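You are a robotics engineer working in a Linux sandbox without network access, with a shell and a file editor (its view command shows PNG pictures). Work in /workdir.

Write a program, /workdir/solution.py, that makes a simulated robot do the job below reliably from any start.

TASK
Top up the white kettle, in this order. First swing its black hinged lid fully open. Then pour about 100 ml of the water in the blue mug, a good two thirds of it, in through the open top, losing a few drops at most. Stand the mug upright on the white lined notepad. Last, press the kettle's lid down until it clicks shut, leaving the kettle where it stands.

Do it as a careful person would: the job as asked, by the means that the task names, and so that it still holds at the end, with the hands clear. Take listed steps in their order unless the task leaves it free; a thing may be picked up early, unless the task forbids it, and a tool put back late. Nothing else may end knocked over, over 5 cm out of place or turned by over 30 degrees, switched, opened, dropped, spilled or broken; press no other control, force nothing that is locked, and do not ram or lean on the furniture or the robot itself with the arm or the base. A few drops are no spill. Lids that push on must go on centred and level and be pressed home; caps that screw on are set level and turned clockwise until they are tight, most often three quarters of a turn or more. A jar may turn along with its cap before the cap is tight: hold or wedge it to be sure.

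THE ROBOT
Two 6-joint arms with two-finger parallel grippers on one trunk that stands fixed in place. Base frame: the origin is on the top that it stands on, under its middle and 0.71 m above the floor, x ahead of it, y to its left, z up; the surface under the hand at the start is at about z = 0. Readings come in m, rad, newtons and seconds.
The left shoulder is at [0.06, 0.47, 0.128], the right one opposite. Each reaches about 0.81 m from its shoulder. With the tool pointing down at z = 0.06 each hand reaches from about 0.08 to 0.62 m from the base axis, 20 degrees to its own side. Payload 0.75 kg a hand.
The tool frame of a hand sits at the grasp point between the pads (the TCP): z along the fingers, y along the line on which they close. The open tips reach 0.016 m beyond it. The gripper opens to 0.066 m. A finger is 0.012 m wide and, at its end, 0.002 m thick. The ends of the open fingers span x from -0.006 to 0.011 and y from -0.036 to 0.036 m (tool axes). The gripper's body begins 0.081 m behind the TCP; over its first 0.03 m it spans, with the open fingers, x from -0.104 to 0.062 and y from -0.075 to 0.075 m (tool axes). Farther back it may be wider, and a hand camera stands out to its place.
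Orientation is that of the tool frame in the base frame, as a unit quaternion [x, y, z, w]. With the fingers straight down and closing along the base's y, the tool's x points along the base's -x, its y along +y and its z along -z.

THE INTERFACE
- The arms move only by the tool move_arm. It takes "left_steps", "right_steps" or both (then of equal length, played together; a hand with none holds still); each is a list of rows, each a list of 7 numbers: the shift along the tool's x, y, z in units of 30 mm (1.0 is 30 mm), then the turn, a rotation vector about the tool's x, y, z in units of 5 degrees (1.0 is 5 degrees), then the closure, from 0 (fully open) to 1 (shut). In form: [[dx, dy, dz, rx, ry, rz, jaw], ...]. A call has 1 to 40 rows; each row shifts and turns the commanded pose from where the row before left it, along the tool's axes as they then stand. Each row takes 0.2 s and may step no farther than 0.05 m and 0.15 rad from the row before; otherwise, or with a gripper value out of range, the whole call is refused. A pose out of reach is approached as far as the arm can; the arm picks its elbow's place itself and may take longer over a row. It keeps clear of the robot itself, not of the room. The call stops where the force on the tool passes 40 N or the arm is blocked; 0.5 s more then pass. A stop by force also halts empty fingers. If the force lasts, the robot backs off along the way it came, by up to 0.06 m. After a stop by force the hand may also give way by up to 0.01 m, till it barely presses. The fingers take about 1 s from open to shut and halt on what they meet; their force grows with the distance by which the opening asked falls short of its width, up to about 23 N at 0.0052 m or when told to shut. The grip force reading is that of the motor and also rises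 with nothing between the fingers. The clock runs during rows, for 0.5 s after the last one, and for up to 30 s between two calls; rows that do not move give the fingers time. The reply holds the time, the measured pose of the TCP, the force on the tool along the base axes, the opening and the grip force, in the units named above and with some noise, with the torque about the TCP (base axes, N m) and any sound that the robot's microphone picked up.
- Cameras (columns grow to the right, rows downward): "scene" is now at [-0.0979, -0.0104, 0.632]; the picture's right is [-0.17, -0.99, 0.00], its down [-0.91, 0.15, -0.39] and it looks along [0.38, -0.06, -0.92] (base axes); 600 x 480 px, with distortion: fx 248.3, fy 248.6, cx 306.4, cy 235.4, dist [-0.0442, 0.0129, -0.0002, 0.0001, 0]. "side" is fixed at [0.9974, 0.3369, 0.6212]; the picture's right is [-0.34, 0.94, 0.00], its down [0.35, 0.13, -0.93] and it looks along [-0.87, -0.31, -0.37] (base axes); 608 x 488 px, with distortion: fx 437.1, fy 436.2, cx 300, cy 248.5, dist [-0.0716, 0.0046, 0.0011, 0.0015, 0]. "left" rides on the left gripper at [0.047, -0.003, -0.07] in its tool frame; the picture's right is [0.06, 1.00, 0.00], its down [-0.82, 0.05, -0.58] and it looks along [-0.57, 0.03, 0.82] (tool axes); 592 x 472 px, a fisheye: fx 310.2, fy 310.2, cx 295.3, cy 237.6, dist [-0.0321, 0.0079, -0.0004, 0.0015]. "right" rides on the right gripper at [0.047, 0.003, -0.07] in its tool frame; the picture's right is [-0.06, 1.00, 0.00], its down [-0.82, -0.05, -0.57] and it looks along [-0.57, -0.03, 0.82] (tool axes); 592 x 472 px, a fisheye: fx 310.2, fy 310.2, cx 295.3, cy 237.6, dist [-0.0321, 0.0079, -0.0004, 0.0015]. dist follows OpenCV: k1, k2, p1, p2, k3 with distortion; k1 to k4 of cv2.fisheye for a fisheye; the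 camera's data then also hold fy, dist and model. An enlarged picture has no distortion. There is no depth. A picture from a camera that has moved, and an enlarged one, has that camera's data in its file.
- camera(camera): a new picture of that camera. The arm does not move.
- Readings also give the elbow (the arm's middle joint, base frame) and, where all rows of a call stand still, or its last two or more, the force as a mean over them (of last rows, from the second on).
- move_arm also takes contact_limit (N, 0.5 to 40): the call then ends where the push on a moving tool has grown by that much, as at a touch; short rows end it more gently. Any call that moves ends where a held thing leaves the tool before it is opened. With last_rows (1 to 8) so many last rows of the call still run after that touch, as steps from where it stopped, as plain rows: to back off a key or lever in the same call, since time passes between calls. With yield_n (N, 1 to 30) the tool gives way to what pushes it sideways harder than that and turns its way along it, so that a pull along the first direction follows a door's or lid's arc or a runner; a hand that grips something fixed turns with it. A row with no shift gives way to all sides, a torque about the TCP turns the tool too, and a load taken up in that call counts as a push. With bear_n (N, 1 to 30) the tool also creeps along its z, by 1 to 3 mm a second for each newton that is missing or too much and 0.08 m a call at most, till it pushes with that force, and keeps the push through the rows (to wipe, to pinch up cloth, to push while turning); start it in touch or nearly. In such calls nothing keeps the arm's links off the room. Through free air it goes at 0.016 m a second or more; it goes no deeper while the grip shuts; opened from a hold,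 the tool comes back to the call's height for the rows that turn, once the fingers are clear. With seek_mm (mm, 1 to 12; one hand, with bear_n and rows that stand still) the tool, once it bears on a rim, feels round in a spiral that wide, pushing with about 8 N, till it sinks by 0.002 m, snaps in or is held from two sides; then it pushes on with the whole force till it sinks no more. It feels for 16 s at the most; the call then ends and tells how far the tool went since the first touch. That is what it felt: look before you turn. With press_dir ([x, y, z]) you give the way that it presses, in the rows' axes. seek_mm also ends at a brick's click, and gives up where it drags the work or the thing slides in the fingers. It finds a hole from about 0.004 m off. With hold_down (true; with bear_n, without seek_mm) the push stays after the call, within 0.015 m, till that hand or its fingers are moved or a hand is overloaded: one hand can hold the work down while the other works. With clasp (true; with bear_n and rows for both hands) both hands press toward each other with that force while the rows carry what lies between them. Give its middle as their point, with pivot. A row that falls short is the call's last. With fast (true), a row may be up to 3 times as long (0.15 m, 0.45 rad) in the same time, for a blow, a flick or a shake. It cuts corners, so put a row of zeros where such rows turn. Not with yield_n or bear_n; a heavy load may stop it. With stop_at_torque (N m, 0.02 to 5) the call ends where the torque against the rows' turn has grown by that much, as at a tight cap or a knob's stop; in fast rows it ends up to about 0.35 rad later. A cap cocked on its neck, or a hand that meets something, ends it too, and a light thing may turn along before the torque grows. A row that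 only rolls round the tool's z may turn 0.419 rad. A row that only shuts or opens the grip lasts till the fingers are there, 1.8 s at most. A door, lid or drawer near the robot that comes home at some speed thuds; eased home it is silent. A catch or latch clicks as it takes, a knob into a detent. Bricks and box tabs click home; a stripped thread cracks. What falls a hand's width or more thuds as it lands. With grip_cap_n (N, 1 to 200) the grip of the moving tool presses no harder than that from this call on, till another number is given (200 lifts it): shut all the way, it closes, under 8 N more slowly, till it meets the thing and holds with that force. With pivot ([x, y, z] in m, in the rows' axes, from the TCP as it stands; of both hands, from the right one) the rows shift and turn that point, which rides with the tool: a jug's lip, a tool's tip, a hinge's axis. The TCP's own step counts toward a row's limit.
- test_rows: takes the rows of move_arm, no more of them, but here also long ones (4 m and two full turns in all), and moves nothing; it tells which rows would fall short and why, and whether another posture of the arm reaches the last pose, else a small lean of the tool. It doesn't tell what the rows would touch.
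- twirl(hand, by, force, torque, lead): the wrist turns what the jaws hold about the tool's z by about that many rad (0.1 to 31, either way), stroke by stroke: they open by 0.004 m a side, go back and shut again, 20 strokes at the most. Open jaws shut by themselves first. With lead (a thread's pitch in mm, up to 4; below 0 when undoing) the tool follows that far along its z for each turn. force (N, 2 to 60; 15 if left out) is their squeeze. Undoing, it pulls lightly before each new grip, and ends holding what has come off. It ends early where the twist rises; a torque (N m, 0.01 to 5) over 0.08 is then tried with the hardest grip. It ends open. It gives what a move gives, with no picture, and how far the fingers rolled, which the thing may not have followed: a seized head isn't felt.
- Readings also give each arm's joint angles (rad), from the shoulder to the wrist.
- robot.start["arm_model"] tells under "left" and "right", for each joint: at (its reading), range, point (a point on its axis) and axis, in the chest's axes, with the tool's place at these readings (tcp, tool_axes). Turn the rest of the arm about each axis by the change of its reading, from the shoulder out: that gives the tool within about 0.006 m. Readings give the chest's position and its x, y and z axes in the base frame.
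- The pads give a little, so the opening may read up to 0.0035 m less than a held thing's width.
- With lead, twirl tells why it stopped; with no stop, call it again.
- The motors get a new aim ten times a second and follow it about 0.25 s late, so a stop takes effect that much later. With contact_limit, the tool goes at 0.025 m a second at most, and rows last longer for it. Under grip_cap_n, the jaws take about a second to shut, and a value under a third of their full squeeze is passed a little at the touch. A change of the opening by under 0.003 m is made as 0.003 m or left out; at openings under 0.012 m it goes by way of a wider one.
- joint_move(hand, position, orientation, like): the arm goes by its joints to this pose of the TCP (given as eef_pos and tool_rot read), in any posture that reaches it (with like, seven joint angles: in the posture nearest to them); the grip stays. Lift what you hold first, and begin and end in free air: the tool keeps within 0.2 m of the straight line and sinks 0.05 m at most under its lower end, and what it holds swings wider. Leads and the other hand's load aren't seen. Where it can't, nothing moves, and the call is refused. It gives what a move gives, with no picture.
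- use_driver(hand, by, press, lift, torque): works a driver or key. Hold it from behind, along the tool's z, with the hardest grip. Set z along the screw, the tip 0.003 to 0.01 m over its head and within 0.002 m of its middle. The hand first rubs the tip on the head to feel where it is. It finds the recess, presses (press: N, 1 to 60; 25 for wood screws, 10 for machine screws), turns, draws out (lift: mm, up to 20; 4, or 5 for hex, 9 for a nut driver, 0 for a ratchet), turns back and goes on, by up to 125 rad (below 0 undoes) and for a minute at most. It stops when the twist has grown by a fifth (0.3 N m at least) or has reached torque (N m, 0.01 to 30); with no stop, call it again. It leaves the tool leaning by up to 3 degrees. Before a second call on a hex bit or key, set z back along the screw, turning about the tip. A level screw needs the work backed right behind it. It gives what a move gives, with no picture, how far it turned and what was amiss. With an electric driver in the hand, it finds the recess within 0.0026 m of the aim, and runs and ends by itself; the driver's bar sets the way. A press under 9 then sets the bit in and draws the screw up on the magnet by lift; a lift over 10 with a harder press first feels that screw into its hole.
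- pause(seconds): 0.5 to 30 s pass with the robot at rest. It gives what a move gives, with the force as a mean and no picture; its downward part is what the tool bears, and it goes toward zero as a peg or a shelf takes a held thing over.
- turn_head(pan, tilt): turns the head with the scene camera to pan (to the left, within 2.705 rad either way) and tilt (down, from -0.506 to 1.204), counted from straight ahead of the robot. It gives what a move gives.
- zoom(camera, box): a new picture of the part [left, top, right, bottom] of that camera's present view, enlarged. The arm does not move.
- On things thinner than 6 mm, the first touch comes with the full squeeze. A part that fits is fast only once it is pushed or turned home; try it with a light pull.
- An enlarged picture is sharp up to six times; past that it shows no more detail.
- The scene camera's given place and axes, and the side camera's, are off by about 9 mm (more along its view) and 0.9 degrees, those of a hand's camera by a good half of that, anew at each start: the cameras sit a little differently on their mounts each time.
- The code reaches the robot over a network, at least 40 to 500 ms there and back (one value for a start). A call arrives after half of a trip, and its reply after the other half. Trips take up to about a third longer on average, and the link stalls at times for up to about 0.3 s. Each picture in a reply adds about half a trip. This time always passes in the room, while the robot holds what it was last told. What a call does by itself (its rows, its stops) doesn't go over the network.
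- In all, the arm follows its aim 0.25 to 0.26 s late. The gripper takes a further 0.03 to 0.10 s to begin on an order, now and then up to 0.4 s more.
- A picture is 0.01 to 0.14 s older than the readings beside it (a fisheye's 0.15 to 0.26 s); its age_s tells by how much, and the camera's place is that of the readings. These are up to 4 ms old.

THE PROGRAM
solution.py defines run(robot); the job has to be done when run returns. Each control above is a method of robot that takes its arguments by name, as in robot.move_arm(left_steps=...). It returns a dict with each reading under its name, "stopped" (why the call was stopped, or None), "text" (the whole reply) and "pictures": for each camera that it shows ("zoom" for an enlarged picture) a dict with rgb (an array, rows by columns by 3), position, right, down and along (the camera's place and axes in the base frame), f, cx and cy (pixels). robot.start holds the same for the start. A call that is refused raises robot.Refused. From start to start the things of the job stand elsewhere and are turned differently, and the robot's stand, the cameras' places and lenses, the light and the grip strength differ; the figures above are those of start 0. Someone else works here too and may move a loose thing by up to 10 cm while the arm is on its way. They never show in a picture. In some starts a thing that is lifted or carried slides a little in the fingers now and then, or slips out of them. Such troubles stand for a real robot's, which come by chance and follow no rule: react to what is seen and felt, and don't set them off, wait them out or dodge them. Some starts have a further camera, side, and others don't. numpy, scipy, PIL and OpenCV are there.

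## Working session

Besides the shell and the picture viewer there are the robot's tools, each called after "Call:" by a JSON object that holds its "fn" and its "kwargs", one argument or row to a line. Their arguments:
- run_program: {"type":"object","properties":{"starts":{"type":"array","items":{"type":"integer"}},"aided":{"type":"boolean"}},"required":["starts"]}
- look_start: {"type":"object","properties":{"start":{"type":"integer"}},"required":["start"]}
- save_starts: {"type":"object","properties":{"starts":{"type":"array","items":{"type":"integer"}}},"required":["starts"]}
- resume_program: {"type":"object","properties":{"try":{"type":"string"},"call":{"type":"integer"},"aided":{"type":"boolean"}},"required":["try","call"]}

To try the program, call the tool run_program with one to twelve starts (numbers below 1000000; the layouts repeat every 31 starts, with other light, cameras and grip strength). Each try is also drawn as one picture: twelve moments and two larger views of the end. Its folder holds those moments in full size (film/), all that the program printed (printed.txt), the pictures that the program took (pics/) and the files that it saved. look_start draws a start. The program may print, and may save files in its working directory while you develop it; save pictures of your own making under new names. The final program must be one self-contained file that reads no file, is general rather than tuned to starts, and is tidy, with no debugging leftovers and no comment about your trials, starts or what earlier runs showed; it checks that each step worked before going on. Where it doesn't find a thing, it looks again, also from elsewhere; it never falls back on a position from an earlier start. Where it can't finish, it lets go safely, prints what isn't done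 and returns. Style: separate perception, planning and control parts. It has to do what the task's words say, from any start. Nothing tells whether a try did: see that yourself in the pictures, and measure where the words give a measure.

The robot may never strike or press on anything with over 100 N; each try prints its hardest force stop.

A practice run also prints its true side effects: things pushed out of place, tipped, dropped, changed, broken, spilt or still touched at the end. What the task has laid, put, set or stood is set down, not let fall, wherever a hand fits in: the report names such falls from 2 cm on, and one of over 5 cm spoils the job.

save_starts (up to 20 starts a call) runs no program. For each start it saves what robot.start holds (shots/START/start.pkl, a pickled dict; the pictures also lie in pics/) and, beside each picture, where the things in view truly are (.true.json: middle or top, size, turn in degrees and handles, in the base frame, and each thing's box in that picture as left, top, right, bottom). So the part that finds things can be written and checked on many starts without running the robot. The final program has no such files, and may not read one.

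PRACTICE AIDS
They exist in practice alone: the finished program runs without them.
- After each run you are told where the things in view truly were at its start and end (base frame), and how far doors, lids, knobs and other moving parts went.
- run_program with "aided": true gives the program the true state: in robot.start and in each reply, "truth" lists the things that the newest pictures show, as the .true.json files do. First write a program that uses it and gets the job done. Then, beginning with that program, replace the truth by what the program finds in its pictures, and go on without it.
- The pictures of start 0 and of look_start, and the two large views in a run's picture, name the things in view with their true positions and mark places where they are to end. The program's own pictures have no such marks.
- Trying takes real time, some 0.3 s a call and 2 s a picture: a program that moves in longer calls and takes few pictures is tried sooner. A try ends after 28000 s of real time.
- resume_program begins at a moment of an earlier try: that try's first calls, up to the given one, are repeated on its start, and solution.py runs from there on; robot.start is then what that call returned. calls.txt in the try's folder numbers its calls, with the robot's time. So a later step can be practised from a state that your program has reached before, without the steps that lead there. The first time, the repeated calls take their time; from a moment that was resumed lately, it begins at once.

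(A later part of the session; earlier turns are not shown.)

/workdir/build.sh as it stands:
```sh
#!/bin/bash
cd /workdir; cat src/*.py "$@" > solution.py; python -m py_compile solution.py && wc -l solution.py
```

View /workdir/view/t.png

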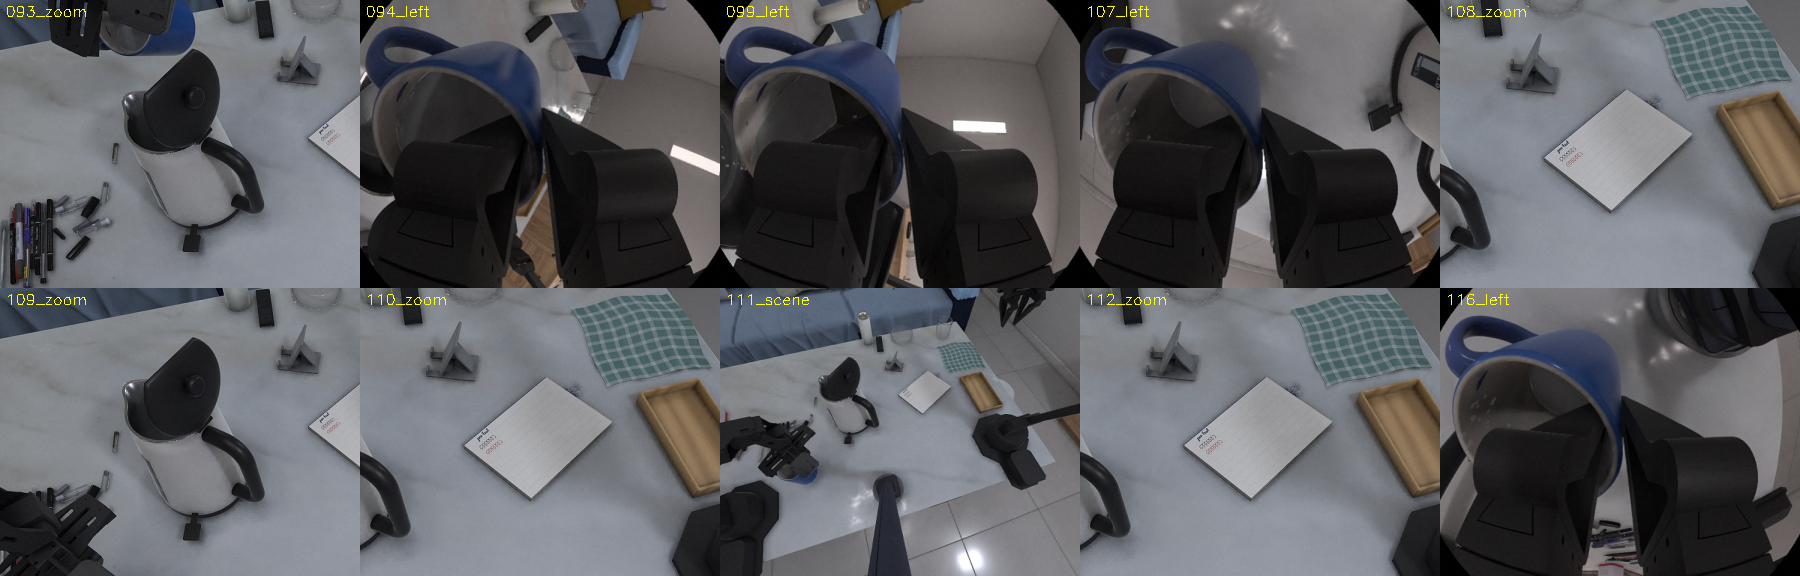

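```bash
cd /workdir && ./build.sh && cmp solution.py final_025.py && echo SAME && wc -l solution.py && ls && ls src && ls runs | tail -50
```

```text
1943 solution.py
SAME
1943 solution.py
__pycache__
build.sh
dev.py
ed.py
exp
final_025.py
load.py
mont.py
old
pics
px.sh
rs.py
runs
shots
showlog.py
showmv.py
solution.py
src
src_bak_020
src_bak_024
start0
summ.py
tile.py
view
0_head.py
a_geometry.py
b_kinematics.py
b_solids.py
c_camera.py
c_outlines.py
d_survey.py
d_water.py
e_room.py
f_plans.py
g_control.py
h_job.py
023_start37
023_start38
023_start40
023_start46
023_start49
023_start59
024_start31
024_start35
024_start36
024_start37
024_start38
024_start46
024_start49
025_start100
025_start102
025_start103
025_start104
025_start105
025_start106
025_start107
025_start108
025_start109
025_start110
026_start37
027_start37
028_start37
030_start111
030_start112
030_start113
030_start114
030_start115
030_start116
030_start117
030_start118
030_start119
030_start120
030_start121
030_start123
031_start123456
031_start124
031_start125
031_start126
031_start128
031_start129
031_start130
031_start31415
031_start500021
031_start777777
032_start125
032_start126
```

```bash
cd /workdir && cat exp/drops.py && python exp/drops.py 030 031 && ls -la view/t.png
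```

```text
"""before/after difference of the scene camera's film, for drops on the table"""
import glob,cv2,numpy as np,sys
runs=[r for pat in sys.argv[1:] for r in sorted(glob.glob('runs/'+pat+'*'))]
ims=[]
for r in runs:
    fs=sorted(glob.glob(r+'/film/*.png'))
    b=cv2.imread(fs[-1]).astype(np.float32)
    cands=[cv2.imread(f).astype(np.float32) for f in fs[1:4]]
    a=min(cands,key=lambda a:np.abs(a-b).mean())
    d=cv2.GaussianBlur((b-a*np.median(b)/np.median(a)).mean(2),(0,0),0.7)
    im=np.clip(128+10*d,0,255).astype(np.uint8)[70:290,130:430]
    im=cv2.cvtColor(im,cv2.COLOR_GRAY2BGR); cv2.putText(im,r[5:],(3,14),0,0.5,(0,255,255),1); ims.append(im)
n=6
while len(ims)%n: ims.append(ims[0]*0)
cv2.imwrite('view/t.png',np.vstack([np.hstack(ims[i:i+n]) for i in range(0,len(ims),n)]))
-rw-r--r-- 1 agent agent 1566203 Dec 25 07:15 view/t.png
```

View /workdir/view/t.png

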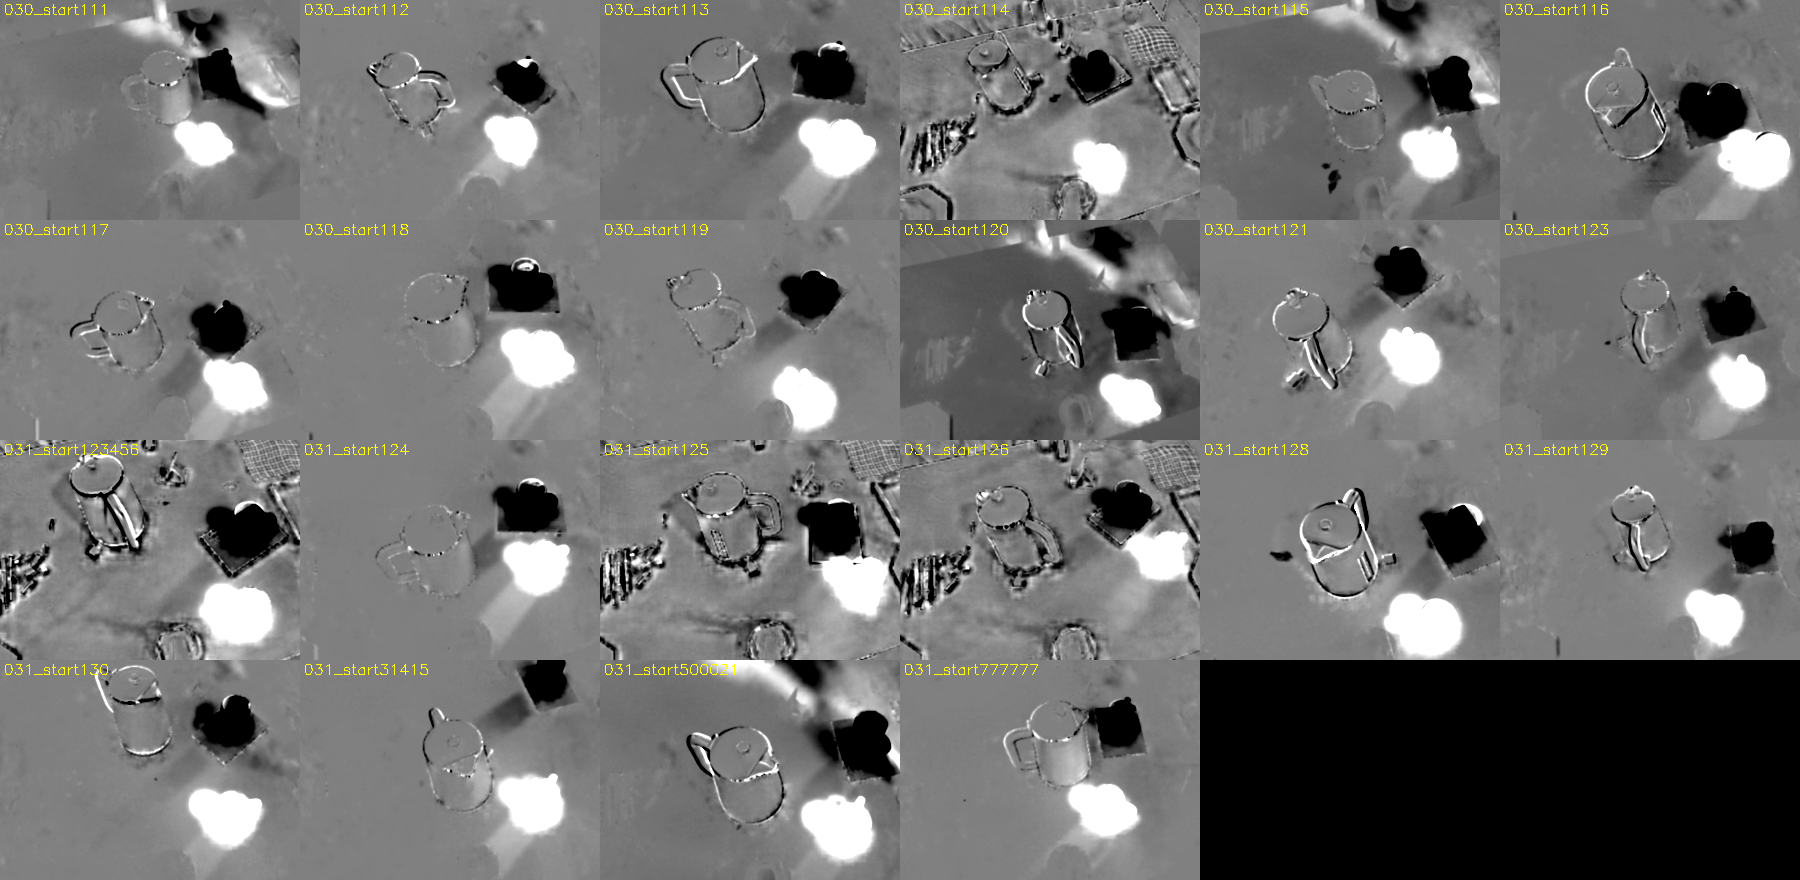

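```bash
cd /workdir && cat src/h_job.py
```

```text
# =====================================================================================
# The job
# =====================================================================================

WANTED = 100.0  # ml
EMPTY = 0.0015  # fingers that shut closer than this hold nothing
POURING = (0.02, 2.4 * DEG)
LAGGING_TILT = 4 * DEG  # the flow dies down a little before the water is level with the lip
WORK_AREA = spots_round(np.array([0.25, -0.08, 0]), 0.52)
HEAD_AIMS = [(-0.3, 1.12), (-0.8, 1.2), (0.3, 1.0)]


class Job:
    def __init__(self, robot):
        self.mishaps = (Hitch, robot.Refused, np.linalg.LinAlgError)
        self.survey = Survey(robot.start)
        self.eyes = Eyes(robot, self.survey)
        self.arms = {hand: Arm(robot, self.survey, hand) for hand in HANDS}
        self.table = Table()
        self.missed = {"kettle", "mug", "pad"}  # the things that have to be sought
        self.vantages = {hand: [] for hand in HANDS}
        self.ways_out = {}  # for each hand that is close to something, the pose to back out to
        self.water_at_first = self.water = None
        self.tipped_to = None
        for hand in HANDS:
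            self.survey.observe_fingers(self.survey.view(hand, robot.start["pictures"][hand]))

    # ----- keeping track of things -----

    def room(self, hand, other_at_rest=False):
        survey, other = self.survey, self.arms[HANDS[hand == "left"]]
        known = {name: survey.place(name) for name in survey.anchors}
        rods = rods_of(other.shoulder, REST if other_at_rest else other.joints)
        room = Room(known.get("kettle"), survey.lid, known.get("mug"), rods)
        return room.but(mug=None, table=self.table) if survey.holder == hand else room

    def map_table(self):
        survey, view = self.survey, self.eyes.look("scene")
        survey.mask(view, "table")
        self.table.learn(view, None if survey.holder else survey.place("mug"), survey.place("pad"))

    def seek(self, view, name):
        """Seeks a thing in a picture: near where it was, and then anywhere."""
        survey, areas = self.survey, [WORK_AREA]
        if name in survey.anchors:
            areas.insert(0, spots_round(survey.place(name)[:3, 3], 0.14))
        lids = [survey.lid, LID_OPEN * (survey.lid < 0.5)] if name == "kettle" else [survey.lid]
        return any(survey.find(view, name, spots, lids) for spots in areas)

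    def locate(self, name):
        """Finds a thing anew with the scene camera, or else from other head poses and with the hands."""
        if any(self.seek(self.eyes.aim_head(*aim), name) for aim in HEAD_AIMS):
            self.survey.observe(self.eyes.close_up(name), name)
            return
        self.eyes.aim_head(*HEAD_AIMS[0])
        for arm in self.arms.values():
            target, room = np.array([0.25, 0, 0.2]) + 0.3 * arm.shoulder * Y, self.room(arm.hand).but(floor=0.31)
            overlook = vantage(arm.shoulder, self.survey.mount(arm.hand), target, REST, room)
            if overlook is not None and not arm.holds_mug:
                self.use(arm).travel(overlook, self.room(arm.hand))
                if self.seek(self.eyes.look(arm.hand), name):
                    return
        raise Lost(f"the {name} is not to be seen")

    def note_loss(self):
        """Tells whether the fingers that held the mug have shut on nothing. A low hand must then rise from it."""
        survey, arm = self.survey, self.arms.get(self.survey.holder)
        if arm is None or survey.gap[arm.hand] > EMPTY:
            return False
        survey.leave_mug(0.0)
        self.missed.add("mug")
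        if arm.tool[2, 3] < KETTLE_HEIGHT:
            self.ways_out[arm.hand] = [pose(STAND_OFF * Z) @ arm.tool]
        return True

    def take_stock(self):
        """Gets the hands out of the way and makes sure of where everything is."""
        survey = self.survey
        self.note_loss()
        for arm in self.arms.values():
            self.back_out(arm)
        for name in ("kettle", "mug", "pad"):
            if name not in survey.anchors:
                self.locate(name)
            elif name != "mug" or not survey.holder:
                view = self.eyes.close_up(name)
                doubted = name in self.missed or survey.in_sight(view, name)
                if not survey.observe(view, name) and doubted and not self.seek(self.eyes.look("scene"), name):
                    self.clear_away()
                    self.locate(name)
            self.missed.discard(name)
        self.map_table()

    def confirm(self, name, *cameras):
        """Makes sure that a thing, unless it is hidden, is where it is supposed to be. Returns the last picture."""
        survey, in_sight = self.survey, False
        for camera in cameras:
            view = self.eyes.close_up(name) if camera == "scene" else self.eyes.look(camera)
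            if survey.observe(view, name) or survey.observe_loosely(view, name):
                return view
            in_sight |= survey.in_sight(view, name)
        if in_sight:
            self.missed.add(name)
            raise Hitch(f"the {name} is not where it was")
        return view

    def view_from(self, arm, name, posture):
        """Takes a hand's camera to a new vantage of a thing. Tells whether there was one."""
        room, target = self.room(arm.hand), carry(self.survey.place(name), MIDDLE[name])
        joints = vantage(arm.shoulder, self.survey.mount(arm.hand), target, posture, room, self.vantages[arm.hand][-3:])
        if joints is not None:
            arm.gap = OPEN
            arm.travel(joints, room)
            self.vantages[arm.hand].append(joints)
        return joints is not None

    def study_kettle(self, arm, tools):
        """Looks at the kettle from near these poses of the tool, which also shows up the arm's errors there."""
        for tool in tools:
            if self.view_from(arm, "kettle", joints_for(arm.shoulder, tool)):
                self.confirm("kettle", arm.hand, "scene")

    # ----- coming and going -----

    def back_out(self, arm):
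        if arm.hand in self.ways_out:
            if not arm.holds_mug and EMPTY < self.survey.gap[arm.hand] and arm.gap < AJAR:
                arm.set_fingers(AJAR)
            for tool in self.ways_out.pop(arm.hand):
                arm.slide(tool, SLOW)

    def park(self, arm):
        self.back_out(arm)
        if np.abs(arm.joints - REST).max() > 0.15:
            arm.travel(REST, self.room(arm.hand))

    def use(self, arm):
        for other in self.arms.values():
            if other is not arm:
                self.park(other)
        return arm

    def close_in(self, arm, name, grasp):
        """Brings the open fingers to grasp(the thing's pose), looking at it again on the way."""
        survey = self.survey
        arm.gap = AJAR
        arm.travel(joints_for(arm.shoulder, backed_off(grasp(survey.place(name)))), self.room(arm.hand))
        for way in (0.045, 0.0):
            self.confirm(name, arm.hand, "scene")
            goal = grasp(survey.place(name))
            self.ways_out[arm.hand] = [backed_off(goal)]
            arm.slide(backed_off(goal, way + 0.004), SLOW)
        arm.settle(goal)

    # ----- the lid -----

    def take_knob(self):
        """Picks an arm and a swing, and pinches the lid's knob."""
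        def plan(hand):
            return plan_swing(self.arms[hand].shoulder, self.room(hand, other_at_rest=True))

        self.free_hands()
        scores = {hand: plan(hand)[0] + 0.2 * bool(self.vantages[hand]) for hand in HANDS}
        arm = self.use(self.arms[max(scores, key=scores.get)])
        survey, swing = self.survey, plan(arm.hand)[1]
        if np.isfinite(scores[arm.hand]):
            ends = [LID_OPEN - survey.lid, survey.lid][len(self.vantages[arm.hand]) >= 2:]
            self.study_kettle(arm, [backed_off(swing.tool(survey.place("kettle"), angle)) for angle in ends])
        score, swing = plan(arm.hand)
        if not np.isfinite(score):
            raise Hitch("no hand reaches the lid's knob")
        self.close_in(arm, "kettle", lambda kettle: swing.tool(kettle, survey.lid))
        if not 0.015 < arm.set_fingers(0, force=12) < 0.03:
            raise Hitch("the fingers missed the lid's knob")
        return arm, swing

    def swing_lid(self, arm, swing, angle):
        survey = self.survey
        kettle, first = survey.place("kettle"), survey.lid
        try:
            arm.follow(swing.tool(kettle, np.linspace(first, angle, 15)[1:]), (0.006, 0.05), touching=True)
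        finally:
            survey.lid = np.clip(angle, 0, LID_OPEN)
            self.ways_out[arm.hand] = [backed_off(arm.tool)]

    def see_lid(self, *views):
        """Reads the lid's angle from pictures. Tells whether they show it."""
        survey = self.survey
        for view in views:
            survey.mask(view, "kettle")
        angle = lid_angle_seen(views, survey.place("kettle"), survey.lid)
        if angle is not None:
            survey.lid = LID_OPEN if angle > LID_OPEN - 5 * DEG else angle
            survey.clicked &= angle == 0
        return angle is not None

    def check_lid(self):
        self.see_lid(self.confirm("kettle", "scene"))

    def leave_knob(self, arm):
        """Lets go of the knob, and sees how the lid then stands."""
        self.survey.loosen("kettle", on_table(0.005, 3))
        self.back_out(arm)
        if not self.see_lid(self.confirm("kettle", arm.hand, "scene"), self.eyes.close_up("kettle")):
            self.park(arm)
            self.check_lid()

    def open_lid(self):
        if self.survey.lid < LID_OPEN:
            arm, swing = self.take_knob()
            self.swing_lid(arm, swing, LID_OPEN + 1.5 * DEG)
            self.leave_knob(arm)
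        if self.survey.lid < LID_OPEN:
            raise Hitch("the lid is not fully open")

    def shut_lid(self):
        survey = self.survey
        if survey.lid > 0 or not survey.clicked:
            arm, swing = self.take_knob()
            kettle, survey.clicked = survey.place("kettle"), False
            self.swing_lid(arm, swing, 2 * DEG)
            survey.lid = 0.0
            for depth in np.linspace(0.001, 0.016, 7):
                if not survey.clicked:
                    arm.follow(pose(-depth * Z) @ swing.tool(kettle, 0.0), CREEPING, touching=True)
            self.leave_knob(arm)
        if survey.lid > 0 or not survey.clicked:
            raise Hitch("the lid has not clicked shut")

    # ----- the mug -----

    def check_grip(self, arm):
        """Sees how the mug sits in the fingers now, and returns the picture."""
        if self.note_loss():
            raise Hitch("the mug has left the fingers")
        view = self.eyes.look(arm.hand)
        for extent in (1, 2, 4, 5):
            self.survey.allow_slip(extent)
            if self.survey.observe(view, "mug"):
                return view
        raise Hitch("the mug is not to be made out in the fingers")

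    def check_hold(self, arm):
        """Sets the mug down, to be taken afresh, if it has slid far in the fingers."""
        self.check_grip(arm)
        if not holds_well(self.survey.grip()):
            self.free_hands()
            raise Hitch("the mug has slid too far in the fingers")

    def take_mug(self, arm, rate):
        """Takes hold of the mug by the grip that is best to take and that rate() likes best for what follows."""
        survey = self.survey

        def best_grip():
            score = standing_merit(arm.shoulder, survey.place("mug"), GRIPS, self.room(arm.hand)) + rate()
            score -= 0.03 * np.abs(joints_for(arm.shoulder, survey.place("mug") @ GRIPS)[:, 5])
            if not np.isfinite(score.max()):
                raise Hitch(f"the {arm.hand} hand has no good grip on the mug")
            return GRIPS[np.argmax(score)]

        self.map_table()
        if self.view_from(arm, "mug", joints_for(arm.shoulder, survey.place("mug") @ backed_off(best_grip(), 0.15))):
            if not survey.find(self.eyes.look(arm.hand), "mug", spots_round(survey.place("mug")[:3, 3], 0.035)):
                self.confirm("mug", "scene")
        grip = best_grip()
        self.close_in(arm, "mug", lambda mug: mug @ grip)
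        if not EMPTY < arm.set_fingers(0) < 0.012:
            raise Hitch("the fingers missed the mug's wall")
        stand = survey.place("mug")
        survey.take_mug(arm.hand)
        self.check_grip(arm)
        self.ways_out[arm.hand] = [hover(stand, self.table) @ survey.grip()]

    def carry_mug(self, arm, joints):
        """Takes the held mug to a posture. The route is planned before any lift, to keep its time in the air short."""
        lift = self.ways_out.get(arm.hand)
        route = arm.route(joints_for(arm.shoulder, lift[-1]) if lift else arm.joints, joints, self.room(arm.hand))
        if lift:
            self.back_out(arm)
            self.check_hold(arm)
        arm.move(route, CARRYING)

    def bring_over(self, arm, stand):
        self.carry_mug(arm, joints_for(arm.shoulder, hover(stand, self.table) @ self.survey.grip()))

    def stand_merit(self, arm, mugs):
        """Rates poses for setting down the held mug."""
        grip = self.survey.grip()
        turn = np.abs(joints_for(arm.shoulder, mugs @ grip)[:, 5] - arm.joints[5])
        roomy = np.minimum(elbow_room(mugs, self.table), 0.02)
        return standing_merit(arm.shoulder, mugs, grip, self.room(arm.hand)) - 0.05 * turn + 30 * roomy

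    def set_down(self, arm, stand, check=None):
        """Stands the held mug at stand(), which check() may correct on the way, and lets go."""
        survey = self.survey
        self.bring_over(arm, stand())
        self.check_grip(arm)
        if check:
            check()
        goal = stand() @ survey.grip()
        self.ways_out[arm.hand] = [hover(stand(), self.table) @ survey.grip()]
        arm.slide(pose(0.02 * Z) @ goal, SLOW)
        arm.slide(pose(0.008 * Z) @ goal, CREEPING)
        for height in np.arange(0.003, -0.02, -0.003):
            arm.follow(pose(height * Z) @ goal, CREEPING, touching=True)
            if arm.tool[2, 3] - goal[2, 3] - height > 0.0035:
                break
        else:
            raise Hitch("the mug has found nothing to stand on")
        survey.leave_mug(stand()[2, 3])
        self.ways_out[arm.hand] = [backed_off(arm.tool)]
        self.back_out(arm)
        self.confirm("mug", arm.hand, "scene")

    def bare_stands(self, *arms):
        """Poses for the mug on roomy spots of bare table that these arms reach, rather near it than far."""
        room = self.room("left", other_at_rest=True).but(mug=None, floor=None)
        spots = spots_round(np.array([0.25, 0, 0]), 0.35, 0.025)
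        reach = np.max([radius_of(spots - arm.shoulder) for arm in arms], 0)
        spots = spots[(reach < 0.58) & (self.table.margin(spots) > 0.045)]
        score = np.minimum(room.gaps(spots + 0.06 * Z), 0.11) + 0.5 * np.minimum(self.table.margin(spots), 0.09)
        score -= 0.1 * radius_of(spots - self.survey.place("mug")[:3, 3])
        stands = free_stands(spots[np.argsort(-score)[:20]], room, 0.02)
        return stands[elbow_room(stands, self.table) > -0.005]

    def haven(self, arm):
        """Where the held mug is best set down: on the pad once it has been poured from, or else on bare table."""
        table = self.bare_stands(arm), 0.0
        for stands, liking in (table, self.pad_stands())[::1 if self.tipped_to is None else -1]:
            score = self.stand_merit(arm, stands) + liking
            if np.isfinite(score).any():
                return stands[np.argmax(score)]
        raise Hitch("there is no spot to stand the mug on")

    def free_hands(self):
        """Sets down a mug that is still held."""
        self.note_loss()
        arm = self.arms.get(self.survey.holder)
        if arm:
            self.back_out(arm)
            stand = self.haven(arm)
            self.set_down(arm, lambda: stand)

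    def pass_mug(self, giver, taker, rate):
        """One arm stands the mug where the other has a grip on it that rate() likes."""
        if not giver.holds_mug:
            self.park(taker)
            self.take_mug(giver, lambda: 0.0)
        stands, room = self.bare_stands(giver, taker), self.room(taker.hand, other_at_rest=True)
        score = (standing_merit(taker.shoulder, stands[:, None], GRIPS, room) + rate()).max(1, initial=-np.inf)
        score += self.stand_merit(giver, stands)
        if not np.isfinite(score).any():
            raise Hitch("there is no spot for the mug that both hands reach")
        self.set_down(giver, lambda: stands[np.argmax(score)])

    def fetch_mug(self, rate_for, prepare):
        """Gets the mug into the hand that can best use it, by rate_for(arm), and returns that arm."""
        survey = self.survey
        rates = {hand: rate_for(arm) for hand, arm in self.arms.items()}

        def without_passing(hand):
            room = self.room(hand, other_at_rest=True)
            return (standing_merit(self.arms[hand].shoulder, survey.place("mug"), GRIPS, room) + rates[hand]).max()

        direct = {hand: -np.inf if survey.holder else without_passing(hand) for hand in HANDS}
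        hand = max(HANDS, key=lambda hand: max(direct[hand], rates[hand].max() + 1.5))
        if not np.isfinite(rates[hand].max()):
            raise Hitch("neither arm reaches there with the mug")
        arm = self.arms[hand]
        if not np.isfinite(direct[hand]):
            self.pass_mug(self.arms[survey.holder or HANDS[hand == "left"]], arm, lambda: rates[hand])
        prepare(self.use(arm))
        self.take_mug(arm, lambda: rate_for(arm))
        return arm

    # ----- the pour -----

    def ready_tilt(self):
        """A tilt at which nothing flows yet."""
        return min(tilt_holding(self.water or 150) - 7 * DEG, 50 * DEG)

    def pour_plan(self, arm, grip):
        return plan_pour(arm.shoulder, grip, self.room(arm.hand, other_at_rest=True), self.ready_tilt())

    def gauge(self, arm):
        """Measures the water in the held mug, which is first brought down if it is high in the air."""
        survey = self.survey
        if survey.place("mug")[2, 3] > HIGH_LIFT + 0.02:
            self.bring_over(arm, self.haven(arm))
        for turn in (0, 20, -40):
            if turn:
                self.back_out(arm)
                mug = survey.place("mug")
                arm.slide(standing(mug, mug[2, 3]) @ spin(Z, turn * DEG) @ survey.grip(), SLOW)
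            water = water_seen(self.check_grip(arm), survey.place("mug"))
            if water is not None:
                return water
        raise Hitch("the water in the mug is not to be seen")

    def tip(self, arm, pour, last_tilt):
        """Tips the mug over the kettle's mouth as far as last_tilt, and back."""
        survey, ready = self.survey, self.ready_tilt()

        def tool(tilt):
            return pour.mug(survey.place("kettle"), tilt) @ survey.grip()

        self.carry_mug(arm, plan_entry(arm.shoulder, tool(ready), self.room(arm.hand), arm.tool_balls()))
        self.see_lid(self.confirm("kettle", "scene", arm.hand))
        if survey.lid < LID_OPEN:
            raise Hitch("the lid is no longer open")
        self.check_hold(arm)
        self.ways_out[arm.hand] = [arm.tool]
        arm.slide(tool(ready), CREEPING)
        arm.settle(tool(ready), within=0.003)
        self.ways_out[arm.hand].insert(0, arm.tool)
        self.tipped_to = last_tilt
        arm.follow(tool(np.linspace(ready, last_tilt, 12)[1:]), POURING)
        arm.send(np.zeros((10, 6)))
        self.check_grip(arm)
        self.tipped_to = tilt_of(survey.place("mug"))
        arm.follow(tool(np.linspace(self.tipped_to, ready, 8)[1:]), SLOW)
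        arm.send(np.zeros((4, 6)))
        self.back_out(arm)

    def pour_water(self):
        survey = self.survey

        def study(arm):
            scores, pours = zip(*[self.pour_plan(arm, grip) for grip in GRIPS])
            best = np.argmax(scores)
            tilts = np.array([self.ready_tilt(), 70 * DEG])[len(self.vantages[arm.hand]) >= 2:]
            self.study_kettle(arm, pours[best].mug(survey.place("kettle"), tilts) @ GRIPS[best])

        self.open_lid()
        arm = self.arms.get(survey.holder)
        if arm is None or not np.isfinite(self.pour_plan(arm, survey.grip())[0]):
            arm = self.fetch_mug(lambda arm: np.array([self.pour_plan(arm, grip)[0] for grip in GRIPS]), study)
        for _ in range(4):
            self.water = self.gauge(arm)
            if self.tipped_to is None:
                self.water_at_first = self.water
            rest = max(self.water_at_first - WANTED, 15.0)
            if self.water < rest + 8:
                print(f"poured about {self.water_at_first - self.water:.0f} of {self.water_at_first:.0f} ml")
                return
            lag = LAGGING_TILT
            if self.tipped_to is not None:
                lag = np.clip(self.tipped_to - tilt_holding(self.water), 0, 8 * DEG)
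            score, pour = self.pour_plan(arm, survey.grip())
            if not np.isfinite(score):
                raise Hitch("the kettle's mouth is out of reach with this grip")
            self.tip(arm, pour, tilt_holding(rest) + lag)
        raise Hitch("too little water has left the mug")

    # ----- the pad -----

    def pad_stands(self):
        spots = carry(self.survey.place("pad"), combinations([-0.03, 0, 0.03], [-0.012, 0, 0.012], [PAD_SIZE[2]]).T)
        stands = free_stands(spots, self.room("right", other_at_rest=True).but(other=None), 0.015)
        return stands, -20 * radius_of(stands[:, :3, 3] - self.survey.place("pad")[:3, 3])

    def mug_on_pad(self):
        foot = carry(inverse(self.survey.place("pad")), self.survey.place("mug")[:3, 3])
        return not self.survey.holder and (np.abs(foot[:2]) < PAD_SIZE[:2] / 2 - 0.036).all()

    def stand_mug(self):
        survey = self.survey
        self.confirm("pad", "scene")
        if self.mug_on_pad():
            return

        def rate(arm):
            stands, central = self.pad_stands()
            room = self.room(arm.hand, other_at_rest=True)
            return (standing_merit(arm.shoulder, stands, GRIPS[:, None], room) + central).max(1, initial=-np.inf)

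        arm = self.arms.get(survey.holder)
        if arm is None or not np.isfinite(self.stand_merit(arm, self.pad_stands()[0])).any():
            arm = self.fetch_mug(rate, lambda arm: None)
        stands, central = self.pad_stands()
        on_pad = inverse(survey.place("pad")) @ stands[np.argmax(self.stand_merit(arm, stands) + central)]
        self.set_down(arm, lambda: survey.place("pad") @ on_pad, lambda: self.confirm("pad", "scene", arm.hand))
        self.confirm("pad", arm.hand, "scene")
        if not self.mug_on_pad():
            raise Hitch("the mug does not stand on the pad")

    # ----- the whole -----

    def clear_away(self):
        for arm in self.arms.values():
            self.park(arm)

    def finish(self):
        """Takes the hands away, and makes sure that the work still holds."""
        self.clear_away()
        self.take_stock()
        self.check_lid()
        self.stand_mug()
        self.shut_lid()
        self.clear_away()

    def let_go(self):
        self.free_hands()
        self.clear_away()


def attempt(job, step, tries=6):
    """Runs a step, taking stock anew after each hitch. Tells whether it got done."""
    hitches = []
    while len(hitches) < tries and sum(isinstance(hitch, Lost) for hitch in hitches) < 2:
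        try:
            if hitches:
                job.take_stock()
            step()
            return True
        except job.mishaps as hitch:
            print(f"{step.__name__}: {hitch}")
            hitches.append(hitch)
    return False


def run(robot):
    job = Job(robot)
    steps = [("find the things", job.take_stock), ("open the lid", job.open_lid),
             ("pour the water", job.pour_water), ("stand the mug on the pad", job.stand_mug),
             ("shut the lid", job.shut_lid), ("check the work", job.finish)]
    for number, (_, step) in enumerate(steps):
        if not attempt(job, step):
            attempt(job, job.let_go, tries=2)
            print("Not done: " + ", ".join(name for name, _ in steps[number:]))
            return
    print("Done.")
```

```bash
cd /workdir && ls runs/030_start115 runs/030_start115/film runs/031_start128/film && for r in 030_start115 031_start128 030_start114 030_start123 031_start123456 031_start125; do echo == $r; cat runs/$r/printed.txt | head -20; done
```

```text
runs/030_start115:
calls.txt
film
film.png
pics
printed.txt
solution.py

runs/030_start115/film:
00_0s.png
01_12s.png
02_20s.png
03_38s.png
04_62s.png
05_73s.png
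06_90s.png
07_109s.png
08_136s.png
09_162s.png
10_187s.png
11_202s.png

runs/031_start128/film:
00_0s.png
01_11s.png
02_18s.png
03_29s.png
04_46s.png
05_70s.png
06_80s.png
07_107s.png
08_129s.png
09_149s.png
10_178s.png
11_180s.png
== 030_start115
poured about 99 of 139 ml
Done.
== 031_start128
poured about 102 of 137 ml
Done.
== 030_start114
poured about 97 of 136 ml
Done.
== 030_start123
poured about 104 of 138 ml
Done.
== 031_start123456
poured about 104 of 137 ml
Done.
== 031_start125
poured about 103 of 137 ml
stand_mug: the mug is not to be made out in the fingers
stand_mug: the mug does not stand on the pad
Done.
```

```bash
cd /workdir && cat src/f_plans.py
```

```text
# =====================================================================================
# Planning: where to look from, how to swing the lid, and how to hold, tip and stand the mug
# =====================================================================================

PLUMB = spin(Y, np.pi)  # turns a frame's z downward
AJAR = 0.04  # the fingers' gap on the way to a grip
KNOB_CONTACT = np.array([0.0045, 0, 0.009])  # where the pads meet the knob, in the tool's frame
STAND_OFF = 0.07
HIGH_LIFT = CLUTTER_TOP + 0.035
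PINCH = 0.042  # how far the fingers reach down the mug's wall: deep, but clear of the water
LOOK_AXIS = unit(np.array([0, -0.3, 1]))  # a hand camera's line of sight that passes over its fingers


def backed_off(tool, way=STAND_OFF):
    return tool @ pose(-np.asarray(way)[..., None] * Z)


def merit(value, least, ample):
    """1 for an ample margin, falling to 0 at the least one; under that, minus infinity."""
    return np.where(value >= least, np.sqrt(np.clip((value - least) / (ample - least), 0, 1)), -np.inf)


def combinations(*choices):
    return np.array([grid.ravel() for grid in np.meshgrid(*choices, indexing="ij")])


def spots_round(centre, radius, step=0.015):
    line = np.arange(-(radius // step), radius // step + 1) * step
    offsets = combinations(line, line, [0]).T
    return centre + offsets[radius_of(offsets) <= radius]


def path_merit(shoulder, tools, room, fingers, finger_room=None):
    """Rates paths of tool poses (the last stacking axis) for the joints' freedom and the arm's clearance."""
    joints = joints_along(shoulder, tools)
    score = merit(freedom(joints).min(-1), 0.02, 0.3)
    able = np.isfinite(score)
    score[able] += merit(room.clearance(arm_balls(shoulder, joints[able], fingers[:0])).min(-1), 0.012, 0.03)
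    score[able] += 0.3 * merit((finger_room or room).clearance(carry_balls(tools[able], fingers)).min(-1), 0.002, 0.012)
    return score


def vantage(shoulder, mount, target, posture, room, shun=()):
    """Joints near a posture from which the hand's camera has a good view of a point, or None.

    shun lists earlier vantages: a wrist bent otherwise tells more about the joints' offsets."""
    rng = np.random.default_rng(len(shun))
    joints = posture + rng.normal(size=(60000, 6)) * [0.25, 0.35, 0.45, 0.6, 0.6, 1.3]
    joints = joints[freedom(joints) > 0.1]
    cameras = tool_at(shoulder, joints) @ mount
    local = carry(inverse(cameras), target)
    away = np.linalg.norm(local, axis=1)
    good = (away > 0.19) & (away < 0.3) & (unit(local) @ LOOK_AXIS > 0.96) & (cameras[:, 2, 3] - target[2] > 0.6 * away)
    joints = joints[good][room.clearance(arm_balls(shoulder, joints[good], finger_balls(OPEN))) > 0.05]
    if not len(joints):
        return None
    cost = np.linalg.norm((joints - posture) * [1, 1, 1, 0.7, 0.7, 0.3], axis=1)
    for other in shun:
        cost -= 1.5 * np.minimum(np.linalg.norm((joints - other)[:, 3:] * [1, 1, 0.5], axis=1), 1.0)
    return joints[np.argmin(cost)]


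class Swing:
    """A way to hold the lid's knob: a bearing round it, and the tool's lean with the lid shut and open."""

    def __init__(self, turn, shut_lean, open_lean):
        self.turn, self.shut_lean, self.open_lean = turn, shut_lean, open_lean

    def tool(self, kettle, angle):
        lean = self.shut_lean + (self.open_lean - self.shut_lean) * angle / LID_OPEN
        return kettle @ lid_at(angle) @ pose(KNOB) @ spin(Z, self.turn) @ spin(Y, lean) @ PLUMB @ pose(-KNOB_CONTACT)


def plan_swing(shoulder, room):
    """The score of one arm's best swing of the lid, and that swing."""
    leans = np.arange(-90, 91, 10) * DEG
    choices = combinations(all_round(24), leans, leans)
    turn, shut, opened = choices = choices[:, np.abs(choices[1] - choices[2]) < 51 * DEG]
    angles = np.array([0, 0, 0.25, 0.5, 0.75, 1, 1]) * LID_OPEN
    stand_offs = np.array([1, 0, 0, 0, 0, 0, 1]) * STAND_OFF
    tools = backed_off(Swing(*choices[..., None]).tool(room.kettle, angles), stand_offs)
    score = path_merit(shoulder, tools, room.but(lid=angles), finger_balls(AJAR))
    steepest = np.maximum(np.abs(opened), np.abs(shut))
    score -= 0.3 * np.abs(opened - shut) + 0.4 * steepest**2 + 0.2 * np.abs(np.sin(turn))
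    best = np.argmax(score)
    return score[best], Swing(*choices[:, best])


def rim_grip(side, flip):
    """The tool's pose, in the mug's frame, that pinches its wall from above at this bearing."""
    tips = spin(Z, side) @ pose([0.0365, 0, MUG_HEIGHT - PINCH])
    return tips @ spin(Z, flip * np.pi / 2) @ PLUMB @ pose([-0.005, 0, -0.016])


GRIPS = rim_grip(*combinations(np.arange(50, 311, 20) * DEG, [1, -1]))  # all clear of the handle


def holds_well(grip):
    """Whether the fingers still reach well down the mug's wall, and about along it."""
    return MUG_HEIGHT - carry(grip, 0.016 * Z)[2] > PINCH / 2 and tilt_of(grip) > 165 * DEG


def held_balls(grip):
    return np.r_[finger_balls(0.004), carry_balls(inverse(grip), WHOLE_MUG_BALLS)]


def standing_merit(shoulder, mugs, grips, room):
    """Rates grips for taking or leaving a mug that stands at a pose; both may be stacks."""
    tools = pose(np.array([0, LIFT, HIGH_LIFT])[:, None] * Z) @ (mugs @ grips)[..., None, :, :]
    room = room.but(mug=None)
    score = path_merit(shoulder, tools, room, finger_balls(AJAR), room.but(floor=None))
    return score + merit(room.but(floor=None).clearance(carry_balls(mugs, WHOLE_MUG_BALLS)), -1, 0.03)


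def elbow_room(mugs, table):
    """How far standing mugs are from the clutter on the table."""
    return (table.margin(carry(mugs, WHOLE_MUG_BALLS[:, :3])) - WHOLE_MUG_BALLS[:, 3]).min(-1)


def hover(stand, table):
    """The mug's pose in the air over a stand: low, unless there is clutter close by."""
    return pose((LIFT if elbow_room(stand, table) > 0.008 else HIGH_LIFT) * Z) @ stand


def free_stands(spots, room, margin):
    """The mug's poses on these spots, turned every way, that leave a margin round it."""
    mugs = pose(spots[:, None], all_round(18)[:, None] * Z).reshape(-1, 4, 4)
    return mugs[room.but(mug=None, floor=None).clearance(carry_balls(mugs, WHOLE_MUG_BALLS)) > margin]


class Pour:
    """A way to tip the mug: over which bearing of its rim, and toward which bearing of the kettle.

    The lip stays short of the mouth's middle, and aside from the standing lid."""

    def __init__(self, lip, way, short, aside):
        self.lip, self.way, self.short, self.aside = lip, way, np.asarray(short), np.asarray(aside)

    def mug(self, kettle, tilt):
        """The mug's pose at a tilt, with its wall just clear of the kettle's rim."""
        over_rim = 0.018 / np.sin(tilt) + (0.058 - self.short) / np.tan(tilt)
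        height = KETTLE_HEIGHT + np.minimum(over_rim, MUG_HEIGHT * np.cos(tilt) + 0.018)
        lip = height[..., None] * Z - self.short[..., None] * heading(self.way) - self.aside[..., None] * X
        upright = pose([-MUG_RADIUS, 0, -MUG_HEIGHT]) @ spin(Z, -self.lip)
        return kettle @ pose(lip) @ spin(Z, self.way) @ spin(Y, tilt) @ upright


def plan_pour(shoulder, grip, room, first_tilt):
    """The score of the best pour with this grip, and that pour. The lip lies well away from the fingers."""
    ways = np.r_[np.arange(70, 111, 10), np.arange(250, 291, 10)] * DEG
    askew, way, short, aside = combinations(np.arange(-90, 91, 15) * DEG, ways, [0.012, 0, -0.01], [0.012, 0.02])
    choices = np.array([bearing(grip[:3, 3]) + np.pi + askew, way, short, aside])
    mugs = Pour(*choices[..., None]).mug(room.kettle, np.linspace(first_tilt, 78 * DEG, 4))
    room = room.but(mug=None)
    score = path_merit(shoulder, mugs @ grip, room, finger_balls(0.004))
    able = np.isfinite(score)
    score[able] += merit(room.clearance(carry_balls(mugs[able], MUG_BALLS)).min(-1), 0.008, 0.018)
    score[able] += 0.5 * merit(room.clearance(carry_balls(mugs[able], MUG_HANDLE_BALLS)).min(-1), 0.012, 0.03)
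    landing = (0.008 - short[:, None]) * heading(way) - aside[:, None] * X
    score += 0.5 * np.cos(askew) - 30 * radius_of(landing)
    best = np.argmax(score)
    return score[best], Pour(*choices[:, best])


def plan_entry(shoulder, tool, room, tool_balls):
    """Joints a little off a tight pose, with more room round them, from which it is reached in a line."""
    shifts = combinations(*[np.linspace(-0.045, 0.045, 7)] * 2, [0, 0.015, 0.03]).T
    joints = joints_along(shoulder, pose(np.linspace(0, 1, 5)[:, None] * shifts[:, None]) @ tool)
    clear = room.clearance(arm_balls(shoulder, joints, tool_balls))
    sound = (clear.min(1) > clear[:, 0] - 0.002) & (freedom(joints).min(1) >= np.minimum(freedom(joints[:, 0]), 0.08))
    score = np.minimum(clear[:, -1], 0.04) - 0.15 * np.linalg.norm(shifts, axis=1)
    return joints[np.argmax(np.where(sound, score, -1)), -1]
```

```bash
cd /workdir && python - <<'E'
import cv2,glob,numpy as np
ims=[]
for r,c in [('030_start115',(262,240)),('031_start128',(215,185)),('030_start114',(285,168)),('030_start123',(238,193)),('031_start123456',(182,155)),('031_start125',(195,150))]:
    f=sorted(glob.glob(f'runs/{r}/film/*.png'))[-1]
    im=cv2.imread(f)
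    x,y=c
    crop=im[y-60:y+50,x-55:x+75]
    crop=cv2.resize(crop,None,fx=4.5,fy=4.5,interpolation=cv2.INTER_CUBIC)
    cv2.putText(crop,r,(5,20),0,0.7,(0,255,255),2)
    ims.append(crop)
cv2.imwrite('view/t.png',np.vstack([np.hstack(ims[:3]),np.hstack(ims[3:])]))
E
```

```text
(no output)
```

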